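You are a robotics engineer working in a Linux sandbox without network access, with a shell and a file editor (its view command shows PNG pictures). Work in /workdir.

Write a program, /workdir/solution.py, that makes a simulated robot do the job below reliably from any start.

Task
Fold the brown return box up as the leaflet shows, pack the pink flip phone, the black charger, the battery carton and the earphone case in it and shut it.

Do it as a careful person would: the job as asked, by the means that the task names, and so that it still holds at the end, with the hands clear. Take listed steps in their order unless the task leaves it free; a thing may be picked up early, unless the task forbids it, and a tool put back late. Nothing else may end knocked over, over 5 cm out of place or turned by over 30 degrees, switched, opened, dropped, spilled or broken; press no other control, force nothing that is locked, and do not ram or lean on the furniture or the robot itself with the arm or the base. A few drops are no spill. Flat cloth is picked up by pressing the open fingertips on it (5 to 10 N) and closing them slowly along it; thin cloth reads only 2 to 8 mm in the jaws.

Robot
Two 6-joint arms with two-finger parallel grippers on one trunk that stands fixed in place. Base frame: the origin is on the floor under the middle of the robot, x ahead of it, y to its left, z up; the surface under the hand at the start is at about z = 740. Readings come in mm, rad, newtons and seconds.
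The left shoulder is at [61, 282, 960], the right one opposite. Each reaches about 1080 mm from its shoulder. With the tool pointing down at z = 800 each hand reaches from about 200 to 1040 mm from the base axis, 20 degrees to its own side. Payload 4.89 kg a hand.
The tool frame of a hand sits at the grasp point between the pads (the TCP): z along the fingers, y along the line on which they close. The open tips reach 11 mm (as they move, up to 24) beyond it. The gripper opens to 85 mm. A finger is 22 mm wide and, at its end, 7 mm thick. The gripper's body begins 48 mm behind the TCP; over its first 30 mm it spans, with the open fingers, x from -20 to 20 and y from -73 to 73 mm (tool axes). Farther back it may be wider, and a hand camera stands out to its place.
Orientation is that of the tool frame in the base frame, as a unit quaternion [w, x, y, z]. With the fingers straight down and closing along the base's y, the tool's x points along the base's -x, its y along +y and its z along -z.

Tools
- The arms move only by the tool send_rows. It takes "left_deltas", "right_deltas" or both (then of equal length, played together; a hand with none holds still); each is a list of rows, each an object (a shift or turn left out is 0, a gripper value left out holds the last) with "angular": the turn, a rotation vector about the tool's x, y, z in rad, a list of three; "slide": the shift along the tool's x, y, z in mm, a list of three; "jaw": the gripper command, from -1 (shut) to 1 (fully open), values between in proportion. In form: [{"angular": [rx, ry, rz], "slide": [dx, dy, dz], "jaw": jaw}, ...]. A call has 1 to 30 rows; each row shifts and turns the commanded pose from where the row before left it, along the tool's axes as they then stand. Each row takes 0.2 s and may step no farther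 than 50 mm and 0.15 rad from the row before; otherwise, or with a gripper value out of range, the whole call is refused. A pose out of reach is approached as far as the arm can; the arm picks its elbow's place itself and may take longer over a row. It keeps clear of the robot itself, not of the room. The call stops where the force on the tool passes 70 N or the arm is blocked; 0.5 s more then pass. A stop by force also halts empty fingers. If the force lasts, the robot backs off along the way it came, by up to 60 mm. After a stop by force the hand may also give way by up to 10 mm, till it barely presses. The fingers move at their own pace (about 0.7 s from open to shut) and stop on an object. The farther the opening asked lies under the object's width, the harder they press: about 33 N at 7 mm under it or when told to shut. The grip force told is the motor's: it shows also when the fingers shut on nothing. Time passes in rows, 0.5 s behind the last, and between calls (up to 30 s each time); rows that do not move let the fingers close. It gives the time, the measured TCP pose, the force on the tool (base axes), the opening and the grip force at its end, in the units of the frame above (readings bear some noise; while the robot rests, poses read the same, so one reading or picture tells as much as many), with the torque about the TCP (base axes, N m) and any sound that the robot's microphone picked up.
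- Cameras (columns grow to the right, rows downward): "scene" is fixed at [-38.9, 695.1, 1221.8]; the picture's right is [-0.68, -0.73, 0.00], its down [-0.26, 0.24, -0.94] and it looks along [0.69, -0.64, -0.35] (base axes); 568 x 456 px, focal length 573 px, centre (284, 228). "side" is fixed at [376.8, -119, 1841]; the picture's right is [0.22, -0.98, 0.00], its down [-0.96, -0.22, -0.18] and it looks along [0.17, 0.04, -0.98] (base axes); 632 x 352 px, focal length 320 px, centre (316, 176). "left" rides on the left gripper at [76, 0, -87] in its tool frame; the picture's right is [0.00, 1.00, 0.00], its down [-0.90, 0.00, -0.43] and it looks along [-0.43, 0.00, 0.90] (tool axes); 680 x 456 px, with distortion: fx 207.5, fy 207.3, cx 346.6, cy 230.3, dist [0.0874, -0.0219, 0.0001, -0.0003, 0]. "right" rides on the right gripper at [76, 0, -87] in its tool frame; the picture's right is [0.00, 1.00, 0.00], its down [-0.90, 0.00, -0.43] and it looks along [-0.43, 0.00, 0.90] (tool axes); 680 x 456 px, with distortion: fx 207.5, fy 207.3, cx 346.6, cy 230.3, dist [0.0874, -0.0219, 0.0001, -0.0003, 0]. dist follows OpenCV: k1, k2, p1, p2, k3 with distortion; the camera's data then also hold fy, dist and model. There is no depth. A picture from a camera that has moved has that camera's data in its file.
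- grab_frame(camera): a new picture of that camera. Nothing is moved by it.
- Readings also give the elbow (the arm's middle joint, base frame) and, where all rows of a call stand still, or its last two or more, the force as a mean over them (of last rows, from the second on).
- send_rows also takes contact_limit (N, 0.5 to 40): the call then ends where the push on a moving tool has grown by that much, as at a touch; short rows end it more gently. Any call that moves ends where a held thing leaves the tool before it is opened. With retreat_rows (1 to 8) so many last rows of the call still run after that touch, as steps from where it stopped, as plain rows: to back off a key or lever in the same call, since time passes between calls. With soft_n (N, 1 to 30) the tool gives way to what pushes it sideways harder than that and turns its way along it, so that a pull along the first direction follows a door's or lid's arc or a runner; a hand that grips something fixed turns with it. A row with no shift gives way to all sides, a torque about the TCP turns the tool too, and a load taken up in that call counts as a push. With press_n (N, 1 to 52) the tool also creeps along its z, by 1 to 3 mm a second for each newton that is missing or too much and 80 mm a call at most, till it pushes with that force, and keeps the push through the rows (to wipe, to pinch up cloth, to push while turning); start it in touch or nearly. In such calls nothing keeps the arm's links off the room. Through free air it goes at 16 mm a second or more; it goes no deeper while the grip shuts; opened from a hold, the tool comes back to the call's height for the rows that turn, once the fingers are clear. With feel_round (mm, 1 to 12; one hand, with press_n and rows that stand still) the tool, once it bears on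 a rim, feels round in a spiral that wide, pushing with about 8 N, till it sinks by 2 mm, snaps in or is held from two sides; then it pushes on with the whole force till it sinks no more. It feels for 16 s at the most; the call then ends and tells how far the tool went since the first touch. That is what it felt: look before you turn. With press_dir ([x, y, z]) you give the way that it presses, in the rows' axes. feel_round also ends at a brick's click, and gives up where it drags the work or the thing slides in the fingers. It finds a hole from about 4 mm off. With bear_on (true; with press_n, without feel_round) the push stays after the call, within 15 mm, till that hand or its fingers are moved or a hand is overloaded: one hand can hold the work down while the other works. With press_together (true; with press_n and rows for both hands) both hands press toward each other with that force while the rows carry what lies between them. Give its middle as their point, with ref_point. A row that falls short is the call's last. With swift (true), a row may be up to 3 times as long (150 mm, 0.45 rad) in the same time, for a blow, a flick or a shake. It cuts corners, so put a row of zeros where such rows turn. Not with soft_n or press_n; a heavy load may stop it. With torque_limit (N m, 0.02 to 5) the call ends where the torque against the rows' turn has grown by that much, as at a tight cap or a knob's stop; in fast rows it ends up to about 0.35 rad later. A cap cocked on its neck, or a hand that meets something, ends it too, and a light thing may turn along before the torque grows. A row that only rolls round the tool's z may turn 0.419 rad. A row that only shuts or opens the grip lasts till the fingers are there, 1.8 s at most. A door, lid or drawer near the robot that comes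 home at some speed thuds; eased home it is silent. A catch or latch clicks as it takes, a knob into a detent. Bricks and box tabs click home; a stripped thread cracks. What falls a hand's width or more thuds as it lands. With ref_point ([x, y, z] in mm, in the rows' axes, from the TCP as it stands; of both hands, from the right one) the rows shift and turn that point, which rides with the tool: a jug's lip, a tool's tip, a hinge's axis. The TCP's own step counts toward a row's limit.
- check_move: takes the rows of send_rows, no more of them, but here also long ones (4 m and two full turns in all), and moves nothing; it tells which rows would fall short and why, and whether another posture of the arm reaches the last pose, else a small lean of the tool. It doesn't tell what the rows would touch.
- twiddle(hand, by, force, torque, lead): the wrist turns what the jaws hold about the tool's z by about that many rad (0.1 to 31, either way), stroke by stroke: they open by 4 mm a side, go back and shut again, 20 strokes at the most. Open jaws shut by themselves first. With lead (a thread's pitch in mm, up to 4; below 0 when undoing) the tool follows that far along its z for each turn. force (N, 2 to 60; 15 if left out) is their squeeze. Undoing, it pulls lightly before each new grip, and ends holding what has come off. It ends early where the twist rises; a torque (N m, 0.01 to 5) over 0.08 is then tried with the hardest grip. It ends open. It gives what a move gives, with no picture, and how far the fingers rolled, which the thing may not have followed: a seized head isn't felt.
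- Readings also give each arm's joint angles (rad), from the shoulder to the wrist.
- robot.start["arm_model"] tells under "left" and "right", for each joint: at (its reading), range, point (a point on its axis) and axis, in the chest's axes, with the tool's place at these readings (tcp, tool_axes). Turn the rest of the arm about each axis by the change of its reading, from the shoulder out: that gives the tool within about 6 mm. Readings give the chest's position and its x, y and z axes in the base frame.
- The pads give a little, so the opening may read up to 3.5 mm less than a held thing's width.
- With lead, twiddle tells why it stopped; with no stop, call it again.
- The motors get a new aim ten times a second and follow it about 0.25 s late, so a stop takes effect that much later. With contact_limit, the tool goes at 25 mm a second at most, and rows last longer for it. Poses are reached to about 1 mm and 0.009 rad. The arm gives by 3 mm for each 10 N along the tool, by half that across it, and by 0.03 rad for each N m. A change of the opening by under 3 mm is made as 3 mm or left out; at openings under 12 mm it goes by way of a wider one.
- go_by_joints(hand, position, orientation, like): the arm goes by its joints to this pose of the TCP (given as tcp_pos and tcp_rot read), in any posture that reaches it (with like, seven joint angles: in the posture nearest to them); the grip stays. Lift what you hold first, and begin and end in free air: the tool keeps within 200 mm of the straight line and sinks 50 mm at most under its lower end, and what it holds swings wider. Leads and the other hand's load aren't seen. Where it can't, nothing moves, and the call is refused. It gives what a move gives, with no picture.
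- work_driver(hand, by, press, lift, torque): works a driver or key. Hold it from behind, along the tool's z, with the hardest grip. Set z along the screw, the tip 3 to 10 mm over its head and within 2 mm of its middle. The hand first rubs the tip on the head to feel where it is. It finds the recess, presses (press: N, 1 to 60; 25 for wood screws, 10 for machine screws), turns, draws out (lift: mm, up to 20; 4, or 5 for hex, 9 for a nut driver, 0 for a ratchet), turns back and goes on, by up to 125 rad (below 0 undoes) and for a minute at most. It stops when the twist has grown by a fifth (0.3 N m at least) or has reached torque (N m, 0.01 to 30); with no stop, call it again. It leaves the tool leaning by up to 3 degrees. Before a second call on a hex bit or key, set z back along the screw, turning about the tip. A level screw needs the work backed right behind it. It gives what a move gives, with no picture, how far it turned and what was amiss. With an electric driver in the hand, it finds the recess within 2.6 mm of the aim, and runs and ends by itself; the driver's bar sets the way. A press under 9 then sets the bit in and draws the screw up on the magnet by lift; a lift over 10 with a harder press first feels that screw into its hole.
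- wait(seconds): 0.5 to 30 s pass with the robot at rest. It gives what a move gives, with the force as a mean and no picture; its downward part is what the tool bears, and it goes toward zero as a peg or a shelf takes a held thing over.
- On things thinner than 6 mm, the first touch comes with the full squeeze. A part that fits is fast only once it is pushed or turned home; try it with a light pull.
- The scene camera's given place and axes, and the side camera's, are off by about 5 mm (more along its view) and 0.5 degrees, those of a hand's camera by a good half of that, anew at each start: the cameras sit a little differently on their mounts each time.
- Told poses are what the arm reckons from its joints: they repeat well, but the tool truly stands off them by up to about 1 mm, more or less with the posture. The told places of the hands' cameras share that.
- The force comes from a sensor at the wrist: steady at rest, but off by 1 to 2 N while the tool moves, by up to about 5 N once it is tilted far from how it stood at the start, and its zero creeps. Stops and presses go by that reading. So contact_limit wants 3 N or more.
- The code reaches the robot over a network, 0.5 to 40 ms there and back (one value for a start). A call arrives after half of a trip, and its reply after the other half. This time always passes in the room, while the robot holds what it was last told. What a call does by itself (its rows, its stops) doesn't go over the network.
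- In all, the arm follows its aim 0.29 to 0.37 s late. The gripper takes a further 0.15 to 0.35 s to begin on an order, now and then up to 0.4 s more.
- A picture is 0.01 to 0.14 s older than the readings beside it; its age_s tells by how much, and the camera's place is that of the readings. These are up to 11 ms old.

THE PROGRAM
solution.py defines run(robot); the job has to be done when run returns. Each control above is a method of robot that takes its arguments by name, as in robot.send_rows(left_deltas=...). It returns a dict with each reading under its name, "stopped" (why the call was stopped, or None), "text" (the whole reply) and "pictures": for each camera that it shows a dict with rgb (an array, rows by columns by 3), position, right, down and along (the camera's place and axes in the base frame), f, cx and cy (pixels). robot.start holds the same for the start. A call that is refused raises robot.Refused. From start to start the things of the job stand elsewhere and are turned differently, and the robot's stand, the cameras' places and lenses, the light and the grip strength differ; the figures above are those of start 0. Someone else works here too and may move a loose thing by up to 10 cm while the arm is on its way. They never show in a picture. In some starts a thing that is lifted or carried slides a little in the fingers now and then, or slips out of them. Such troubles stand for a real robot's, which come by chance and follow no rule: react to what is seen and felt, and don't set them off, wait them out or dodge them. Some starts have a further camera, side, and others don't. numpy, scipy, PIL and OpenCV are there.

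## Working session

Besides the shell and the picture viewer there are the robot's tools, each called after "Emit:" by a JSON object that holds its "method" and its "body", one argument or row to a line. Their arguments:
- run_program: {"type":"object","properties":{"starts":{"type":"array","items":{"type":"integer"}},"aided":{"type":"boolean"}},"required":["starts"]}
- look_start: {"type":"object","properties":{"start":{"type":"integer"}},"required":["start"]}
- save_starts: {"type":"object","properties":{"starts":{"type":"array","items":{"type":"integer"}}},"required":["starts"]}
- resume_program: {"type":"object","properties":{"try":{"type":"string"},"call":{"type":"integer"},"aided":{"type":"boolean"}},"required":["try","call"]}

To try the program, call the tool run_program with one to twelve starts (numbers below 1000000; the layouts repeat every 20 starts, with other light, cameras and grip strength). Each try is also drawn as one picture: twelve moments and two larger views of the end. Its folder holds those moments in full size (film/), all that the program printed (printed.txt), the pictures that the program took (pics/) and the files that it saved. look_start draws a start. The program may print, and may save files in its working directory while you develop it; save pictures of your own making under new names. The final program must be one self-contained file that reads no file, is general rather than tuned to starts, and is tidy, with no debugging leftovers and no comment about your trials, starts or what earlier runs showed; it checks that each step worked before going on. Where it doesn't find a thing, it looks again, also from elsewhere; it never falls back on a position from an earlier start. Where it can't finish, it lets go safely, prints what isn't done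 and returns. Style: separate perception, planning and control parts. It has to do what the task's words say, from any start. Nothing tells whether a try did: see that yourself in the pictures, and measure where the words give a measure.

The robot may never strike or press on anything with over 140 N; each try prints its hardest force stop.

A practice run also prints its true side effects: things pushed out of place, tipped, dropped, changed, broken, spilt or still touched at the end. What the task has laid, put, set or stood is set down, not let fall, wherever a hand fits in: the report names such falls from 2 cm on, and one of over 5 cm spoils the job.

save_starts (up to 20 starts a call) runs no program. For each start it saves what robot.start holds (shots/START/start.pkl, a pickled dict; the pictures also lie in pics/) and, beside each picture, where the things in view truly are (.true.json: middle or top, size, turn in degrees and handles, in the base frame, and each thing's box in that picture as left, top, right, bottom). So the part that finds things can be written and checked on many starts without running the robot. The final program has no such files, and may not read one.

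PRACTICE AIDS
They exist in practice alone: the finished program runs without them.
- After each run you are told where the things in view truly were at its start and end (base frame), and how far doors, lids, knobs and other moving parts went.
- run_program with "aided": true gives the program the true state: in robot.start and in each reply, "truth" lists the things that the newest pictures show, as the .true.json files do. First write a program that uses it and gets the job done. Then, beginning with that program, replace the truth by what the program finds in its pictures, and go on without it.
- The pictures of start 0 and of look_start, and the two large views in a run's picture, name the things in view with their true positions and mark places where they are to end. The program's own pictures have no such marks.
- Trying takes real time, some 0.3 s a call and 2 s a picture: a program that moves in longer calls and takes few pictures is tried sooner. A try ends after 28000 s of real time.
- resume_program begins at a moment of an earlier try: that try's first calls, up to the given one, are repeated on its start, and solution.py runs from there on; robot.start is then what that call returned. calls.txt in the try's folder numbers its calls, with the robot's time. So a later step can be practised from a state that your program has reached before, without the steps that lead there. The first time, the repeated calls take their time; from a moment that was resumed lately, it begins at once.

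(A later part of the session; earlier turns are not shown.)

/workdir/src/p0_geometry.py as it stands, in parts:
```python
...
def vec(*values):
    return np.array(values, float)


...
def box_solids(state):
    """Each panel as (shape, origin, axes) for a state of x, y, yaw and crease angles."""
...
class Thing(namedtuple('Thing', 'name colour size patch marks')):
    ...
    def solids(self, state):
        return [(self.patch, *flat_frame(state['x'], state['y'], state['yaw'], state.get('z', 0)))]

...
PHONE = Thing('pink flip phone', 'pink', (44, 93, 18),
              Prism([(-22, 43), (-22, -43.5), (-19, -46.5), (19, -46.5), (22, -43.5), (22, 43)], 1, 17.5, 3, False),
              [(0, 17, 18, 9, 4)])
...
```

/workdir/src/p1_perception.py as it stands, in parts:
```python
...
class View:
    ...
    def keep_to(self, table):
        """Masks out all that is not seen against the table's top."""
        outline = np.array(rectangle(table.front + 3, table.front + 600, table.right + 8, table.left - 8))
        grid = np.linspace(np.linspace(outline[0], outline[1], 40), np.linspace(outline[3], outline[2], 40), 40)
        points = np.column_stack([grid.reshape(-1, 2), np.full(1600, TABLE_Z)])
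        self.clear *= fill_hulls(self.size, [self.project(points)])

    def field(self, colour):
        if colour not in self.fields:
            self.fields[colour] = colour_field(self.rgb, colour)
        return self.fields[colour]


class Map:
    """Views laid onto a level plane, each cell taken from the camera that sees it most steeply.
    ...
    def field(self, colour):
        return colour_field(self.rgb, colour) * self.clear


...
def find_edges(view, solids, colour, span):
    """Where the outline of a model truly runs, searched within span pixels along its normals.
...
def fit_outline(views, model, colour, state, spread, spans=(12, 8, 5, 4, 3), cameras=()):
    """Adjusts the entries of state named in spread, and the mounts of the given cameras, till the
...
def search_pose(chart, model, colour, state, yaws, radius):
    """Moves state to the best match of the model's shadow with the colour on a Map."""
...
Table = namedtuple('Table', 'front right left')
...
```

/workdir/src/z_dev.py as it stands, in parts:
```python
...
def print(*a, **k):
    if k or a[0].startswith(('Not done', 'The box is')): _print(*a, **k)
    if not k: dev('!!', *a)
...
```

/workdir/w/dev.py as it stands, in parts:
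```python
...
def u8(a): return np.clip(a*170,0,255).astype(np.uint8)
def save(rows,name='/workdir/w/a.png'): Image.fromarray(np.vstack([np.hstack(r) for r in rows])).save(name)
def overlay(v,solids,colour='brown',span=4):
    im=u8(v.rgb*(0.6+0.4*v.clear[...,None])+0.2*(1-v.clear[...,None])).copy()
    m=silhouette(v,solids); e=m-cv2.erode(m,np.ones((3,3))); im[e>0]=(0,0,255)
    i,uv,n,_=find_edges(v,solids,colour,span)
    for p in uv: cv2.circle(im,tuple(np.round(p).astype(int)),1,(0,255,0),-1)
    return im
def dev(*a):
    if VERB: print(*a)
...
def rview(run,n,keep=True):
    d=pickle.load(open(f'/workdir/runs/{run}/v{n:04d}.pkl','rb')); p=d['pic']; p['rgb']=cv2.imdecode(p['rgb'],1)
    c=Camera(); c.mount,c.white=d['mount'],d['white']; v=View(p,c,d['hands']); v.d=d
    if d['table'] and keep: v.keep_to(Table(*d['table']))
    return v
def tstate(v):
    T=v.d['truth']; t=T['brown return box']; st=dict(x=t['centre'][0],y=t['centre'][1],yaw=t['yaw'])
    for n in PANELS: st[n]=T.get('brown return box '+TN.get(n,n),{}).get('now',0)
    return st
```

```bash
cd /workdir && cat > w/pry.py <<'EOF'
import re,sys,glob
for f in sys.argv[1:]:
    L=open(f'/workdir/runs/{f}/log.txt').read().split('\n'); step=''; err=''
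    for i,l in enumerate(L):
        if '==' in l: step=l.split('== ')[1]
        if 'confirm_box' in l and 'err' in l: err=re.search(r"'err', array\((.*?)\)",l).group(1)
        if ' edge ' in l:
            nxt=[x for x in L[i+1:i+4]]
            h='l' if re.search(r'l:\[[^\]]*\] g0.0',L[i-1]) else 'r'
            F=lambda x,h:re.sub(r'\s+',' ',re.search(h+r':(\[[^\]]*\])',x).group(1))
            o='r' if h=='l' else 'l'
            end=next(x for x in L[i:] if 'inspect' in x)
            key={'left side':'ls','right side':'rs','left wing':'lw','right wing':'rw','flap':'fl','front wall':'fr'}[next(k for k in ('left side','right side','left wing','right wing','flap','front wall') if k in step)]
            m=re.search(key+r'=(\S+)',end)
            print(f[9:],key,l.split(']')[0].split()[0][1:],'err',re.sub(r'\s+','',err),'e',l.split('edge ')[1].split()[0],F(L[i-1],h),'H',F(L[i-1],o),'->',F(nxt[0],h),'H',F(nxt[0],o),m and m.group(1))
EOF
python3 w/pry.py 033_start3 033_start6 033_start14 033_start10 033_start18 033_start1; grep -c ' edge ' runs/033_start*/log.txt
```

```text
3 ls 48 err [-0.3,-0.2,-0.5] e -0.0 [-1.5 15.2 4.4] H [-3.7 -2.8 28.3] -> [-1.6 14.6 1.2] H [-3.7 -4.2 28.9] 88/87
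3 rs 81 err [1.1,-0.5,-0.1] e -0.8 [ 0. -16.8 3. ] H [-3.1 4.2 27.5] -> [ 1.7 -16.8 1.7] H [-3.2 5.7 27.6] 88/87
3 fr 167 err [0.2,-0.5,-0.1] e -0.6 [-10.1 -0.3 2. ] H [-3.4 0.9 30.7] -> [-7. -1.3 -0.5] H [-1.6 0.4 30. ] 90/89
3 lw 207 err [-0.8,-0.,-0.1] e -0.4 [-0.7 11.7 0.8] H [-4.4 -1.9 27. ] -> [ 0.3 -0.1 0.4] H [-3.7 -2.5 27.4] 0/3
3 lw 232 err [-0.1,-0.,-0.4] e -0.5 [-0.9 9.2 2.9] H [-5.4 -1.6 24.5] -> [ 0.5 10.3 0.4] H [-4.4 -2. 25.5] 90/90
3 rw 279 err [0.3,-0.,0.] e -1.4 [ 0.1 -8.2 1.4] H [-2.1 1.1 21.9] -> [ 0. 0.2 -0.8] H [-2.4 1.3 22.4] None
3 rw 304 err [0.6,0.,0.1] e -1.4 [-1.1 -8.4 1.2] H [-5.7 3.1 24.1] -> [ 0.4 0.2 -0.8] H [-5.3 3.2 24.1] None
3 rw 329 err [0.8,-0.1,0.2] e -1.4 [-0.3 -8.1 1.4] H [-5.2 2.9 22.9] -> [ 1.5 -10.8 -0.1] H [-5.2 3.4 22.7] 90/90
3 fl 351 err [0.8,0.1,0.2] e -1.1 [12.6 -0.5 -0.5] H [-6.4 4.3 23.1] -> [12. -1. 0.9] H [-6.5 4. 23. ] 45/45
6 ls 41 err [0.,0.2,-0.2] e 0.5 [ 1.9 12.8 2.9] H [-2.6 -0.3 27. ] -> [ 1.5 11.9 -1. ] H [-2.5 -2. 27. ] 88/87
6 rs 74 err [0.8,-0.3,-0.1] e -0.8 [ 1.8 -15.4 0.4] H [-2.6 4. 25.6] -> [ 0.2 -15.7 0.8] H [-3.3 6.9 24.6] 88/86
6 fr 160 err [-0.9,-0.4,0.] e -0.4 [-8.2 0.4 0.9] H [-4.2 2.1 32.7] -> [-4.7 -2.3 -0.6] H [-1.9 0.6 30.1] 90/89
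6 lw 201 err [-0.8,-0.4,0.1] e -0.3 [-0.7 9.5 2.7] H [-3.8 0.4 24.9] -> [ 0.3 -0.2 -0.8] H [-3.1 -0.9 25.1] None
6 lw 226 err [-0.3,-0.8,-0.1] e -0.1 [ 1. 10.3 0.1] H [-4. 0.3 25.3] -> [-0.8 12.7 0.1] H [-3.3 -3.2 24.9] 90/90
6 rw 248 err [0.6,0.,0.1] e -1.6 [-1.2 -8.8 1.8] H [-3.1 0.7 24.5] -> [ 0.7 -11.7 -0.2] H [-2.9 2. 24.4] 90/90
6 fl 270 err [0.,-0.6,-0.4] e -1.0 [16. -2.8 -0.2] H [-7.2 3. 24.2] -> [12.5 -1.4 1.4] H [-7.3 2.8 24.3] 45/46
14 rs 84 err [0.8,0.4,-0.3] e -0.3 [-6.6 12.2 5. ] H [-1.4 -2.1 26.7] -> [-6.2 11.2 -0.5] H [-1.1 -4.5 26.2] 0/5
14 rs 109 err [-0.1,0.3,-0.3] e -1.1 [-5.5 11.6 2.2] H [-2.9 -4.2 26.6] -> [-5. 9.5 -0.1] H [-2.8 -5.2 27. ] 88/87
14 ls 143 err [-0.,0.2,-0.4] e -0.3 [ 0. 17.3 4.7] H [-3.3 -4.9 26.8] -> [ 0.7 17.5 1.9] H [-3.9 -7.3 27.4] 88/87
14 fr 230 err [-0.2,-0.4,-0.2] e -0.5 [-9.6 0.9 1.5] H [-2.2 -1.2 27.1] -> [-6.4 0. 0.5] H [-0.6 -2.3 27. ] 90/89
14 lw 270 err [-0.6,-0.9,-0.2] e -1.1 [ 1.3 11.9 1.1] H [-2.8 -2.3 23.7] -> [ 0.8 -0.1 -0.5] H [-2.8 -2.9 23.7] None
14 lw 295 err [-0.5,-0.6,0.4] e -1.2 [ 1.7 12.5 2.2] H [-3.2 -2.2 23. ] -> [ 2.9 12.4 0.4] H [-2.6 -3.7 23. ] 90/90
14 rw 318 err [0.1,-0.4,-0.1] e -1.5 [-3.1 -9.2 3.5] H [-3.3 0.7 24.9] -> [ -1. -11.9 -0.3] H [-3.4 1.1 25.5] 90/90
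14 fl 340 err [-0.3,-0.1,0.3] e -0.3 [14.2 -1.7 0.4] H [-6.7 1.3 25.6] -> [12.2 -2.2 0.9] H [-6.9 1.3 25.3] 45/46
10 ls 75 err [-1.6,-0.2,0.1] e 0.0 [ 5.6 14. 1.6] H [-4.2 -0.2 26.9] -> [ 7.5 13.4 1.2] H [-5.6 -3.4 27.2] 88/88
10 rs 108 err [0.1,-0.8,0.1] e -0.4 [ -1.9 -11.3 3.3] H [-4.8 3.6 25.4] -> [ 1.5 -12.9 0.3] H [-4.2 4.9 25.6] 88/87
10 lw 232 err [-1.4,0.,0.2] e -0.2 [ 0.5 11.4 2.5] H [-5.1 -0.6 25.9] -> [ 0.6 14.7 0.4] H [-4.8 -2.1 26. ] 90/90
10 fl 277 err [-0.3,-0.2,0.2] e -0.8 [14.4 -1.4 0.4] H [-6.6 5. 22.8] -> [-0.9 1. -0.7] H [-6.2 4.2 22.4] 45/2
18 ls 24 err [-1.2,-0.7,0.3] e -0.1 [-4. 18.1 6.8] H [-2.1 -1.8 30.7] -> [-1.7 17.3 0.8] H [-2.7 -5.9 30.7] 88/87
18 rs 57 err [-0.4,0.1,0.3] e -0.3 [ 0.5 -15.5 4.8] H [-2.5 1.9 29.5] -> [ 0.1 -15.9 1.4] H [-2.6 4.5 29.1] 88/86
18 fr 143 err [0.5,-0.3,0.1] e -0.0 [-11.2 1.7 1.8] H [-2.7 -0.4 30.9] -> [-8.2 0.1 0.8] H [-1.6 -1.1 30.2] 90/89
18 lw 181 err [-0.7,-0.1,0.2] e -0.5 [-0.4 14.4 2. ] H [-2.9 -1. 29.1] -> [0.5 0.2 0.3] H [-2.4 -0.9 29.3] 90/90
18 rw 203 err [-0.7,0.7,-0.4] e -1.6 [-0.6 -8.9 1.7] H [-2.9 1.8 27.7] -> [0.2 0. 0.4] H [-3.1 1.7 27.8] None
18 rw 228 err [-0.4,0.7,-0.3] e -1.3 [ 0.6 -9.7 0.5] H [-4.2 2. 26.6] -> [ 1.7 -12.9 1. ] H [-3.6 2. 26.3] 90/90
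18 fl 250 err [0.,0.5,-0.] e -0.4 [14.1 -1.4 0.4] H [-5.4 3.1 27.3] -> [ 1. 0.1 -0.2] H [-4.7 2.5 25.9] 45/3
1 ls 71 err [0.2,-0.2,0.1] e 0.1 [ 7.5 11.5 0.3] H [-4.8 -3.8 27.3] -> [ 7.8 10.7 0.9] H [-4.9 -4.5 27.1] 88/88
1 rs 104 err [0.8,-0.2,0.2] e -0.1 [ -1.2 -14. 4.7] H [-3.8 0.7 32.8] -> [ 0. -14.3 0. ] H [-3.7 3.2 32.9] 88/87
1 lw 264 err [-1.,-0.2,0.4] e -0.9 [-0.1 12.1 2. ] H [-6.1 -3.3 27. ] -> [ 0.1 13.5 1.9] H [-5.5 -4.1 26.8] 90/90
1 rw 286 err [0.9,-0.4,-0.1] e -1.9 [ -1.5 -12.6 4. ] H [-3.3 0.8 26.2] -> [ 0. -12.3 0.3] H [-2.9 2.9 27.2] 90/90
1 fl 308 err [0.,-0.1,0.1] e -0.0 [13.6 0.6 -0.4] H [-6.8 1.6 29.9] -> [11.9 -0.3 0.8] H [-6.7 1.2 29.9] 45/46
runs/033_start1/log.txt:5
runs/033_start10/log.txt:4
runs/033_start14/log.txt:8
runs/033_start16/log.txt:0
runs/033_start18/log.txt:7
runs/033_start3/log.txt:9
runs/033_start6/log.txt:7
runs/033_start7/log.txt:5
```

```bash
cd /workdir && grep -A16 '^\[84 ' runs/033_start14/log.txt | cut -c1-150 | head -14; grep -E '^\[(258|285) ' runs/033_start18/log.txt runs/033_start10/log.txt | cut -c1-160; cat > /tmp/v.py <<'EOF'
exec(open('/workdir/w/dev.py').read())
ims=[]
for n in (257,258):
    v=rview('033_start18',n); ims.append(overlay(v,box_solids({**tstate(v),'flap':45})))
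a=[rview('033_start16',n) for n in (2,3,5,6)]
save([ims,[u8(v.rgb*(0.6+0.4*v.clear[...,None])) for v in (a[0],a[2])]])
VERB=True
vs=[rview('033_start16',n) for n in (2,3,5,6,8,9,11,12,14,15)]
print(vs[0].d['table'],vs[-1].d['table'])
EOF
ls runs/033_start16/v00[01]* | head -12 | tr '\n' ' '; python3 /tmp/v.py
```

```text
[84 117s] edge -0.3 [13.7 -2.   5. ]
   #85 send l:[-6.2 11.2 -0.5] g0.0 r:[-1.1 -4.5 26.2] g42.4  
   #86 send l:[ 0.8 -0.4  0.2] g0.0 r:[-1.1 -3.5 26.5] g42.4  
   #87 send l:[ 0.3 -0.2  0.3] g0.0 r:[-1.3 -3.6 26.3] g42.4  
   #88 send l:[0.4 0.1 0.3] g0.0 r:[-1.3 -3.4 26.5] g42.4  
   #89 send l:[ 0.3 -0.1  0.3] g0.0 r:[-1.2 -3.3 26.5] g42.4  
   #90 send l:[0.4 0.  0.2] g0.0 r:[-1.  -3.5 26.5] g42.4  
   #91 send l:[0.6 0.  0. ] g0.0 r:[-1.  -3.3 26.7] g42.4  
   #92 send l:[ 0.6 -0.9 -0.5] g0.0 r:[-1.  -3.5 26.5] g42.4  
   #93 send l:[ 0.6 -0.5 -0.4] g0.0 r:[ 0.1 -0.4 -0.5] g40.0 stopped in row 4 (right hand): the held thing left the tool; the commanded pose is now th
   #94 send l:[ 0.4 -0.7 -0.5] g0.0 r:[ 0.5 -0.3 -0.5] g40.0  
   #95 send l:[ 0.2 -0.4  0.3] g0.0 r:[ 0.3 -0.9 -0.4] g0.0  
[97 140s]    fit 0.8 361 [0.3 0.2 0.1] rs=88 rfe=-27 rbe=-27
[97 140s]    fit 0.86 376 [0.3 0.2 0.1] rs=71 rfe=-10 rbe=-10
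runs/033_start18/log.txt:[258 410s]    fit 0.93 367 [0.3 0.4 0.1] fr=90 fl=46 ls=90 lfe=90 lbe=90 lw=92 rs=90 rfe=90 rbe=90 rw=90
runs/033_start18/log.txt:[258 410s]    fit 0.93 354 [0.4 0.4 0.2] fr=90 ls=90 lfe=90 lbe=90 lw=91 rs=90 rfe=90 rbe=90 rw=91
runs/033_start18/log.txt:[258 410s]    fit 0.95 404 [0.4 0.4 0.1] fr=90 fl=15 ls=89 lfe=90 lbe=90 lw=91 rs=90 rfe=90 rbe=90 rw=90
runs/033_start18/log.txt:[258 410s]    scores [  0. -55. -36.]
runs/033_start18/log.txt:[258 410s] inspect [455.4 -67.7 -90.5] ('err', array([-1.6, -0.7,  0.5])) fr=90/89 to=90/89 in=90/90 fl=45/3 ls=88/90 lfe=90/90 lbe=90/
runs/033_start18/log.txt:[258 410s] == raise the back wall
runs/033_start10/log.txt:[285 477s]    fit 0.93 390 [0.3 0.4 0.1] fr=90 fl=46 ls=89 lfe=90 lbe=90 lw=92 rs=90 rfe=90 rbe=90 rw=91
runs/033_start10/log.txt:[285 477s]    fit 0.98 400 [0.4 0.4 0.2] fr=90 ls=90 lfe=90 lbe=90 lw=91 rs=90 rfe=90 rbe=90 rw=91
runs/033_start10/log.txt:[285 477s]    fit 0.96 397 [0.3 0.4 0.1] fr=90 fl=13 ls=89 lfe=90 lbe=90 lw=92 rs=89 rfe=90 rbe=90 rw=91
runs/033_start10/log.txt:[285 477s]    scores [  0. -15. -61.]
runs/033_start10/log.txt:[285 477s] inspect [556.8 -67.6 -90.9] ('err', array([-2.2, -0.6,  0.1])) fr=90/89 to=90/89 in=90/90 fl=45/2 ls=88/90 lfe=90/90 lbe=90/
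runs/033_start10/log.txt:[285 477s] == raise the back wall
runs/033_start16/v0002.pkl runs/033_start16/v0003.pkl runs/033_start16/v0005.pkl runs/033_start16/v0006.pkl runs/033_start16/v0008.pkl runs/033_start16/v0009.pkl runs/033_start16/v0011.pkl runs/033_start16/v0012.pkl runs/033_start16/v0014.pkl runs/033_start16/v0015.pkl runs/033_start16/v0017.pkl runs/033_start16/v0018.pkl None (np.float64(377.5), np.float64(-336.0), np.float64(516.0))
```

View /workdir/w/a.png

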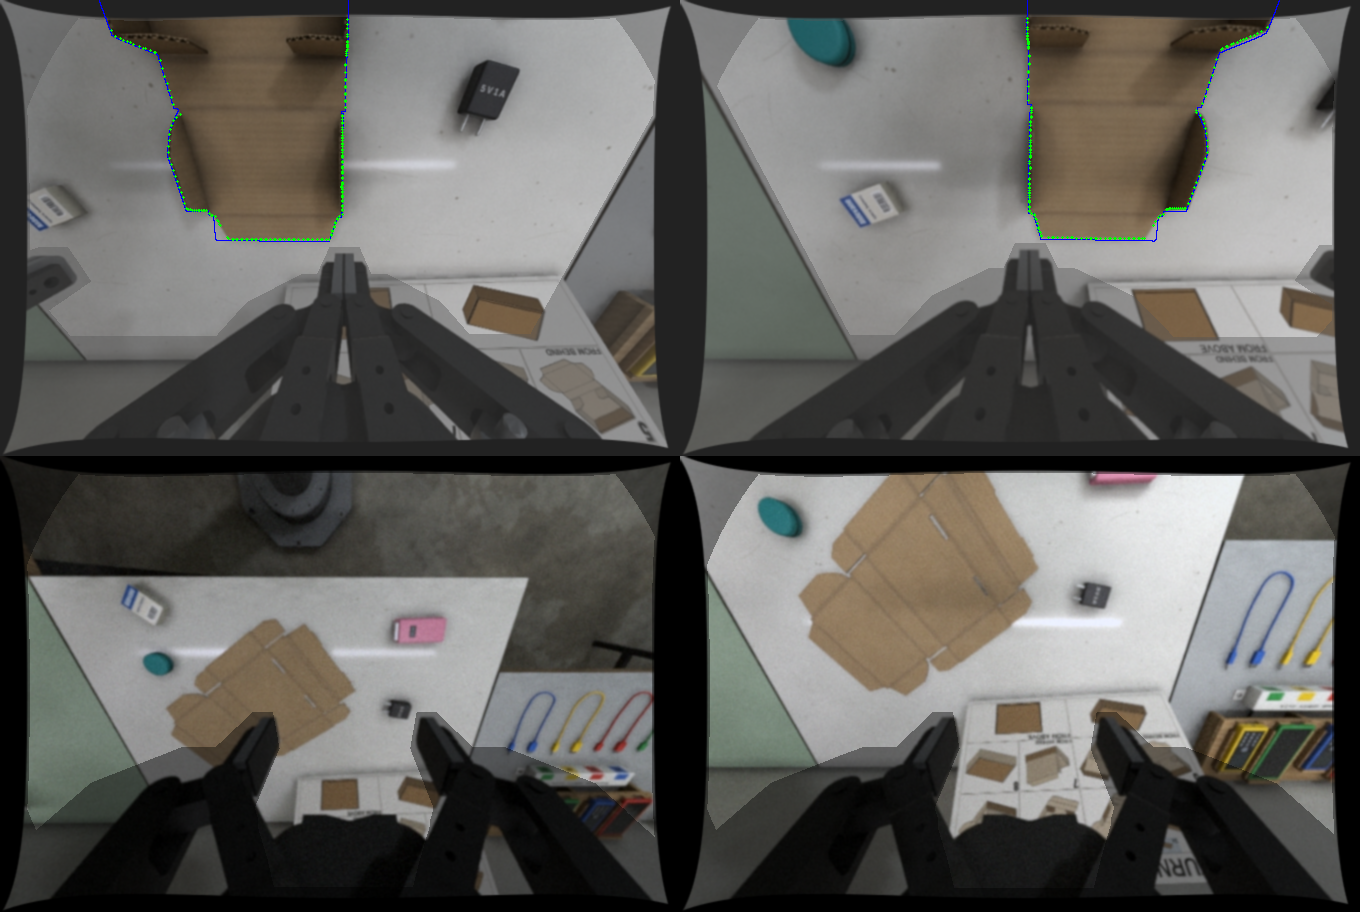

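```bash
cd /workdir && cat > /tmp/v.py <<'EOF'
exec(open('/workdir/w/dev.py').read())
def allviews(run,ns):
    last=rview(run,ns[-1]); nxt=[rview(run,n) for n in (17,18)]
    vs=[]
    for n in ns:
        v=rview(run,n,False); v.camera.mount=[x for x in nxt if x.d['hand']==v.d['hand']][0].d['mount']; v.keep_to(Table(*last.d['table'])); vs.append(v)
    return vs,Table(*last.d['table'])
ims=[]
for run in ('033_start16','033_start1'):
    vs,tb=allviews(run,(2,3,5,6,8,9,11,12,14,15))
    front,right,left=tb; thing=PHONE
    st=dict(x=front+240,y=(left+right)/2,yaw=0.,z=0)
    ch=Map(vs,(st['x'],st['y']),vec(240,(left-right)/2),2.0,18,plumb=True)
    print(search_pose(ch,thing.solids,thing.colour,st,np.arange(0,180,10.),(left-right)/2),st, vs[-1].d['truth']['pink flip phone']['centre'])
    for v in vs: 
        e=find_edges(v,thing.solids(st),'pink',8); print(len(e[0]),e[3],end=' | ')
    print(fit_outline(vs,thing.solids,'pink',dict(st),dict(x=5,y=5,yaw=10),spans=(8,6,5,4)), vs[0].camera.white, vs[1].camera.white)
    ims.append(np.hstack([u8(ch.rgb),u8(np.dstack([ch.field('pink')]*3))])[:420])
save([ims])
EOF
python3 /tmp/v.py
```

```text
3.2216252e-07 {'x': np.float64(329.5), 'y': np.float64(464.0), 'yaw': np.float64(120.0), 'z': 0} [463.0, 335.0, 749.0]
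0 0 | 0 0 | 0 0 | 0 0 | 0 0 | 0 0 | 0 0 | 0 0 | 0 0 | 0 0 | Fit(support=0.0, count=0, error=array([inf, inf, inf])) [182.4 178.9 164.5] [196.  194.  179.9]
3.2309273e-07 {'x': np.float64(228.5), 'y': np.float64(143.0), 'yaw': np.float64(140.0), 'z': 0} [424.0, 374.0, 749.0]
0 0 | 0 0 | 0 0 | 0 0 | 0 0 | 0 0 | 0 0 | 0 0 | 0 0 | 0 0 | Fit(support=0.0, count=0, error=array([inf, inf, inf])) [225.2 210.1 181.2] [176.8 165.2 145.9]
```

View /workdir/w/a.png

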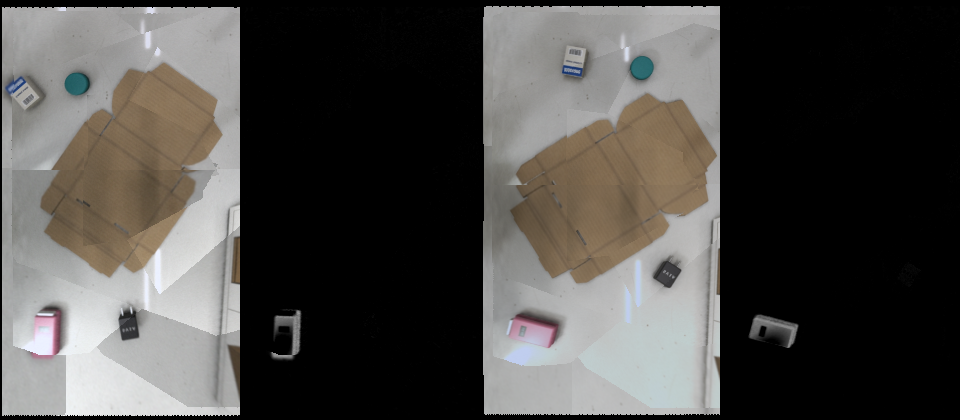

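```bash
cd /workdir && sed -n '/== stand up/,/== raise the left wing/p' runs/033_start1/log.txt | grep -v ' fit ' | sed -E 's/ +/ /g; s/\[ /[/g; s/stopped in (row [0-9]+) \((.)[^:]*: the held.*/STOP \1 \2/; s/(ls|rs|lfe|rfe|lbe|rbe)=[0-9\/]+ ?//g; s/array//' | cut -c1-140 | sed -n '4,70p'; ls runs/033_start1/v0[12][0-9][0-9].pkl | tail -14 | tr '\n' ' '
```

```text
 #184 send l:[0.4 0. 0.1] g0.0 r:[-1.1 0.4 0.2] g40.0 
 #185 send l:[0.4 0.1 0.2] g0.0 r:[-6.6 -1. 29. ] g42.0 
[187 279s] scores [0.]
[187 279s] confirm_box [455.4 91.7 -89.8] ('err', ([-2.6, -0.3, 0.2])) 
 #188 send l:[0.1 -0.2 0.3] g0.0 r:[-6.5 -0.7 28.9] g42.0 
 #189 send l:[0.3 -0.2 0. ] g0.0 r:[-6.1 -0.8 28.8] g41.6 
 #190 send l:[-5.7 -1.2 0.9] g0.0 r:[-5.8 -0.6 28.3] g41.6 
 #191 send l:[-4.2 1.6 -0.6] g0.0 r:[-4.3 -0.6 28.4] g41.6 
 #192 send l:[0.1 -0.3 0.2] g0.0 r:[-4.3 -0.8 28.4] g41.6 
 #193 wait l:[0.2 -0.4 0.1] g0.0 r:[-4.1 -0.8 28.1] g41.6 
 #194 send l:[0.4 0.1 -0.6] g0.0 r:[-3.6 -1.2 28.1] g41.6 
 #195 send l:[-0.3 -1.2 1.2] g53.2 r:[-3.8 -0.9 28.1] g41.6 
[197 302s] scores [0.]
[197 302s] scores [0.]
[197 302s] confirm_box [458.2 91.9 -89.9] ('err', ([-0.8, -0.1, 0.1])) fr=50/1 to=33/-0 
 #198 send l:[-0.5 -0.8 1.3] g53.2 r:[-4.6 -2. 28.5] g41.6 
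 #199 send l:[-1. -0.7 1.2] g53.2 r:[-4.2 -2.1 28.3] g41.6 
 #200 send l:[-0.5 -0.8 1. ] g53.2 r:[-4.5 -1.5 28.5] g41.6 
 #201 send l:[-0.5 -0.8 1.1] g38.8 r:[-4.1 -1.6 28.2] g41.6 
 #202 send l:[0.1 -0.6 0.6] g33.6 r:[-4.1 -1.9 28. ] g41.6 
 #203 send l:[0.1 -0.1 0. ] g27.6 r:[-4.3 -2. 28.5] g41.6 
 #204 send l:[0.5 -0.1 0. ] g22.8 r:[-3.8 -2. 27.9] g41.6 
 #205 send l:[0.4 -0.4 -0.2] g18.8 r:[-3.9 -1.7 27.9] g41.6 
 #206 send l:[0.3 -0.3 -0.2] g14.8 r:[-3.7 -1.7 27.8] g41.6 
 #207 send l:[0.4 0. 0.1] g10.8 r:[-3.6 -1.7 28. ] g41.6 
 #208 send l:[0.4 0.1 0.3] g5.6 r:[-3.6 -1.5 27.9] g41.6 
 #209 wait l:[0.4 0. 0.2] g5.6 r:[-3.8 -1.6 27.8] g41.6 
[209 320s] roll gap 5.6
[209 320s] !! stand up and lock the front wall: the inner wall does not lie against the front wall
 #210 send l:[0.1 0. -0.1] g5.6 r:[-3.2 -1.7 27.2] g41.6 
 #211 send l:[0.3 0.1 0.1] g5.6 r:[-1.2 0.4 -0.7] g56.0 
 #212 send l:[0.4 0.3 0.1] g5.6 r:[-1.2 0.6 -0.6] g56.0 
 #213 send l:[-0.1 -0.7 0.4] g0.0 r:[-0.9 0.4 -0.6] g0.0 
[215 330s] scores [-11742. 0. -488. -1319. -1791. -6579. -6296. -8617.]
[215 330s] inspect [459.4 93. -89.9] ('err', ([0.4, 1. , 0.1])) 
 #216 send l:[0.4 0. 0. ] g0.0 r:[-1.4 0.3 -0.6] g40.0 
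 #217 send l:[0.5 0. 0.3] g0.0 r:[-1.5 0.5 -0.4] g40.0 
 #218 send l:[0.3 -0.1 0.1] g0.0 r:[-1.4 0.5 -0.4] g40.0 
 #219 send l:[0.4 -0.1 0.1] g0.0 r:[-8.1 -1.9 30.5] g42.0 
[221 340s] scores [0.]
[221 340s] confirm_box [457.5 92.3 -89.8] ('err', ([-1.5, 0.3, 0.2])) 
 #222 send l:[0.1 -0.1 0.3] g0.0 r:[-7.9 -1.6 31.9] g41.6 
 #223 send l:[0. 0. 0.2] g0.0 r:[-7.7 -1.4 31.9] g41.2 
 #224 send l:[-4.1 -1.6 0.1] g0.0 r:[-7.1 -1.3 31.6] g41.2 
 #225 send l:[-2.9 -0.1 -1.1] g0.0 r:[-5. -2.4 30.8] g41.2 
 #226 send l:[0.8 0.4 4.9] g0.0 r:[-4.6 -2.3 30.5] g41.2 
 #227 wait l:[0.8 0.3 4.7] g0.0 r:[-4.5 -2. 30.9] g41.2 
 #228 send l:[0.1 0. -0.1] g0.0 r:[-4.1 -2.1 30.6] g41.2 
 #229 send l:[-0.6 -1.1 0.9] g53.6 r:[-4.4 -1.9 30.6] g40.8 
[231 363s] scores [0.]
[231 363s] confirm_box [460.7 92.9 -89.9] ('err', ([-0.3, -0.1, 0.1])) fr=50/50 to=33/33 
 #232 send l:[-0.5 -0.9 1.5] g53.6 r:[-4.4 -1.3 30.8] g40.8 
 #233 send l:[-1.7 -0.9 1.4] g53.6 r:[-4.3 -1.3 30.9] g40.8 
 #234 send l:[-2.4 -1.6 5.3] g54.0 r:[-4.4 -1. 31.2] g40.8 
 #235 send l:[-1.3 -0.4 5.1] g38.4 r:[-4.1 -1.6 30.7] g40.8 
 #236 send l:[1.5 0.5 5.8] g34.8 r:[-4. -1.5 30.4] g40.8 
 #237 send l:[3.3 -0.1 3.4] g28.0 r:[-4.3 -1.3 30.7] g40.8 
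 #238 send l:[4.8 1. 5.1] g24.8 r:[-4.2 -1.4 30.8] g40.8 
 #239 send l:[5. 1. 3.8] g21.6 r:[-4.5 -1.3 30.6] g40.8 
 #240 send l:[5.7 0.4 4. ] g18.8 r:[-4.7 -1.1 30.8] g40.8 
 #241 send l:[0.4 -0.5 0.4] g16.4 r:[-1.4 -0.2 2.3] g39.2 STOP row 2 l
 #242 send l:[2.5 -0.7 -0.5] g11.2 r:[-6.2 1.3 32.6] g41.2 
 #243 send l:[-0.2 -0.3 -0.2] g10.8 r:[-6.2 1.3 32.7] g41.2 
 #244 send l:[-3. -0.5 0.1] g9.2 r:[-5.8 0.9 32.5] g41.2 
 #245 wait l:[-2.2 0. 0.1] g9.2 r:[-5.7 0.7 32.7] g41.2 
[245 385s] roll gap 9.2
 #246 send l:[-0.1 -0.4 0.1] g20.4 r:[-5.9 0.6 32.7] g41.2 
runs/033_start1/v0220.pkl runs/033_start1/v0221.pkl runs/033_start1/v0230.pkl runs/033_start1/v0231.pkl runs/033_start1/v0254.pkl runs/033_start1/v0255.pkl runs/033_start1/v0260.pkl runs/033_start1/v0261.pkl runs/033_start1/v0276.pkl runs/033_start1/v0277.pkl runs/033_start1/v0282.pkl runs/033_start1/v0283.pkl runs/033_start1/v0298.pkl runs/033_start1/v0299.pkl 
```

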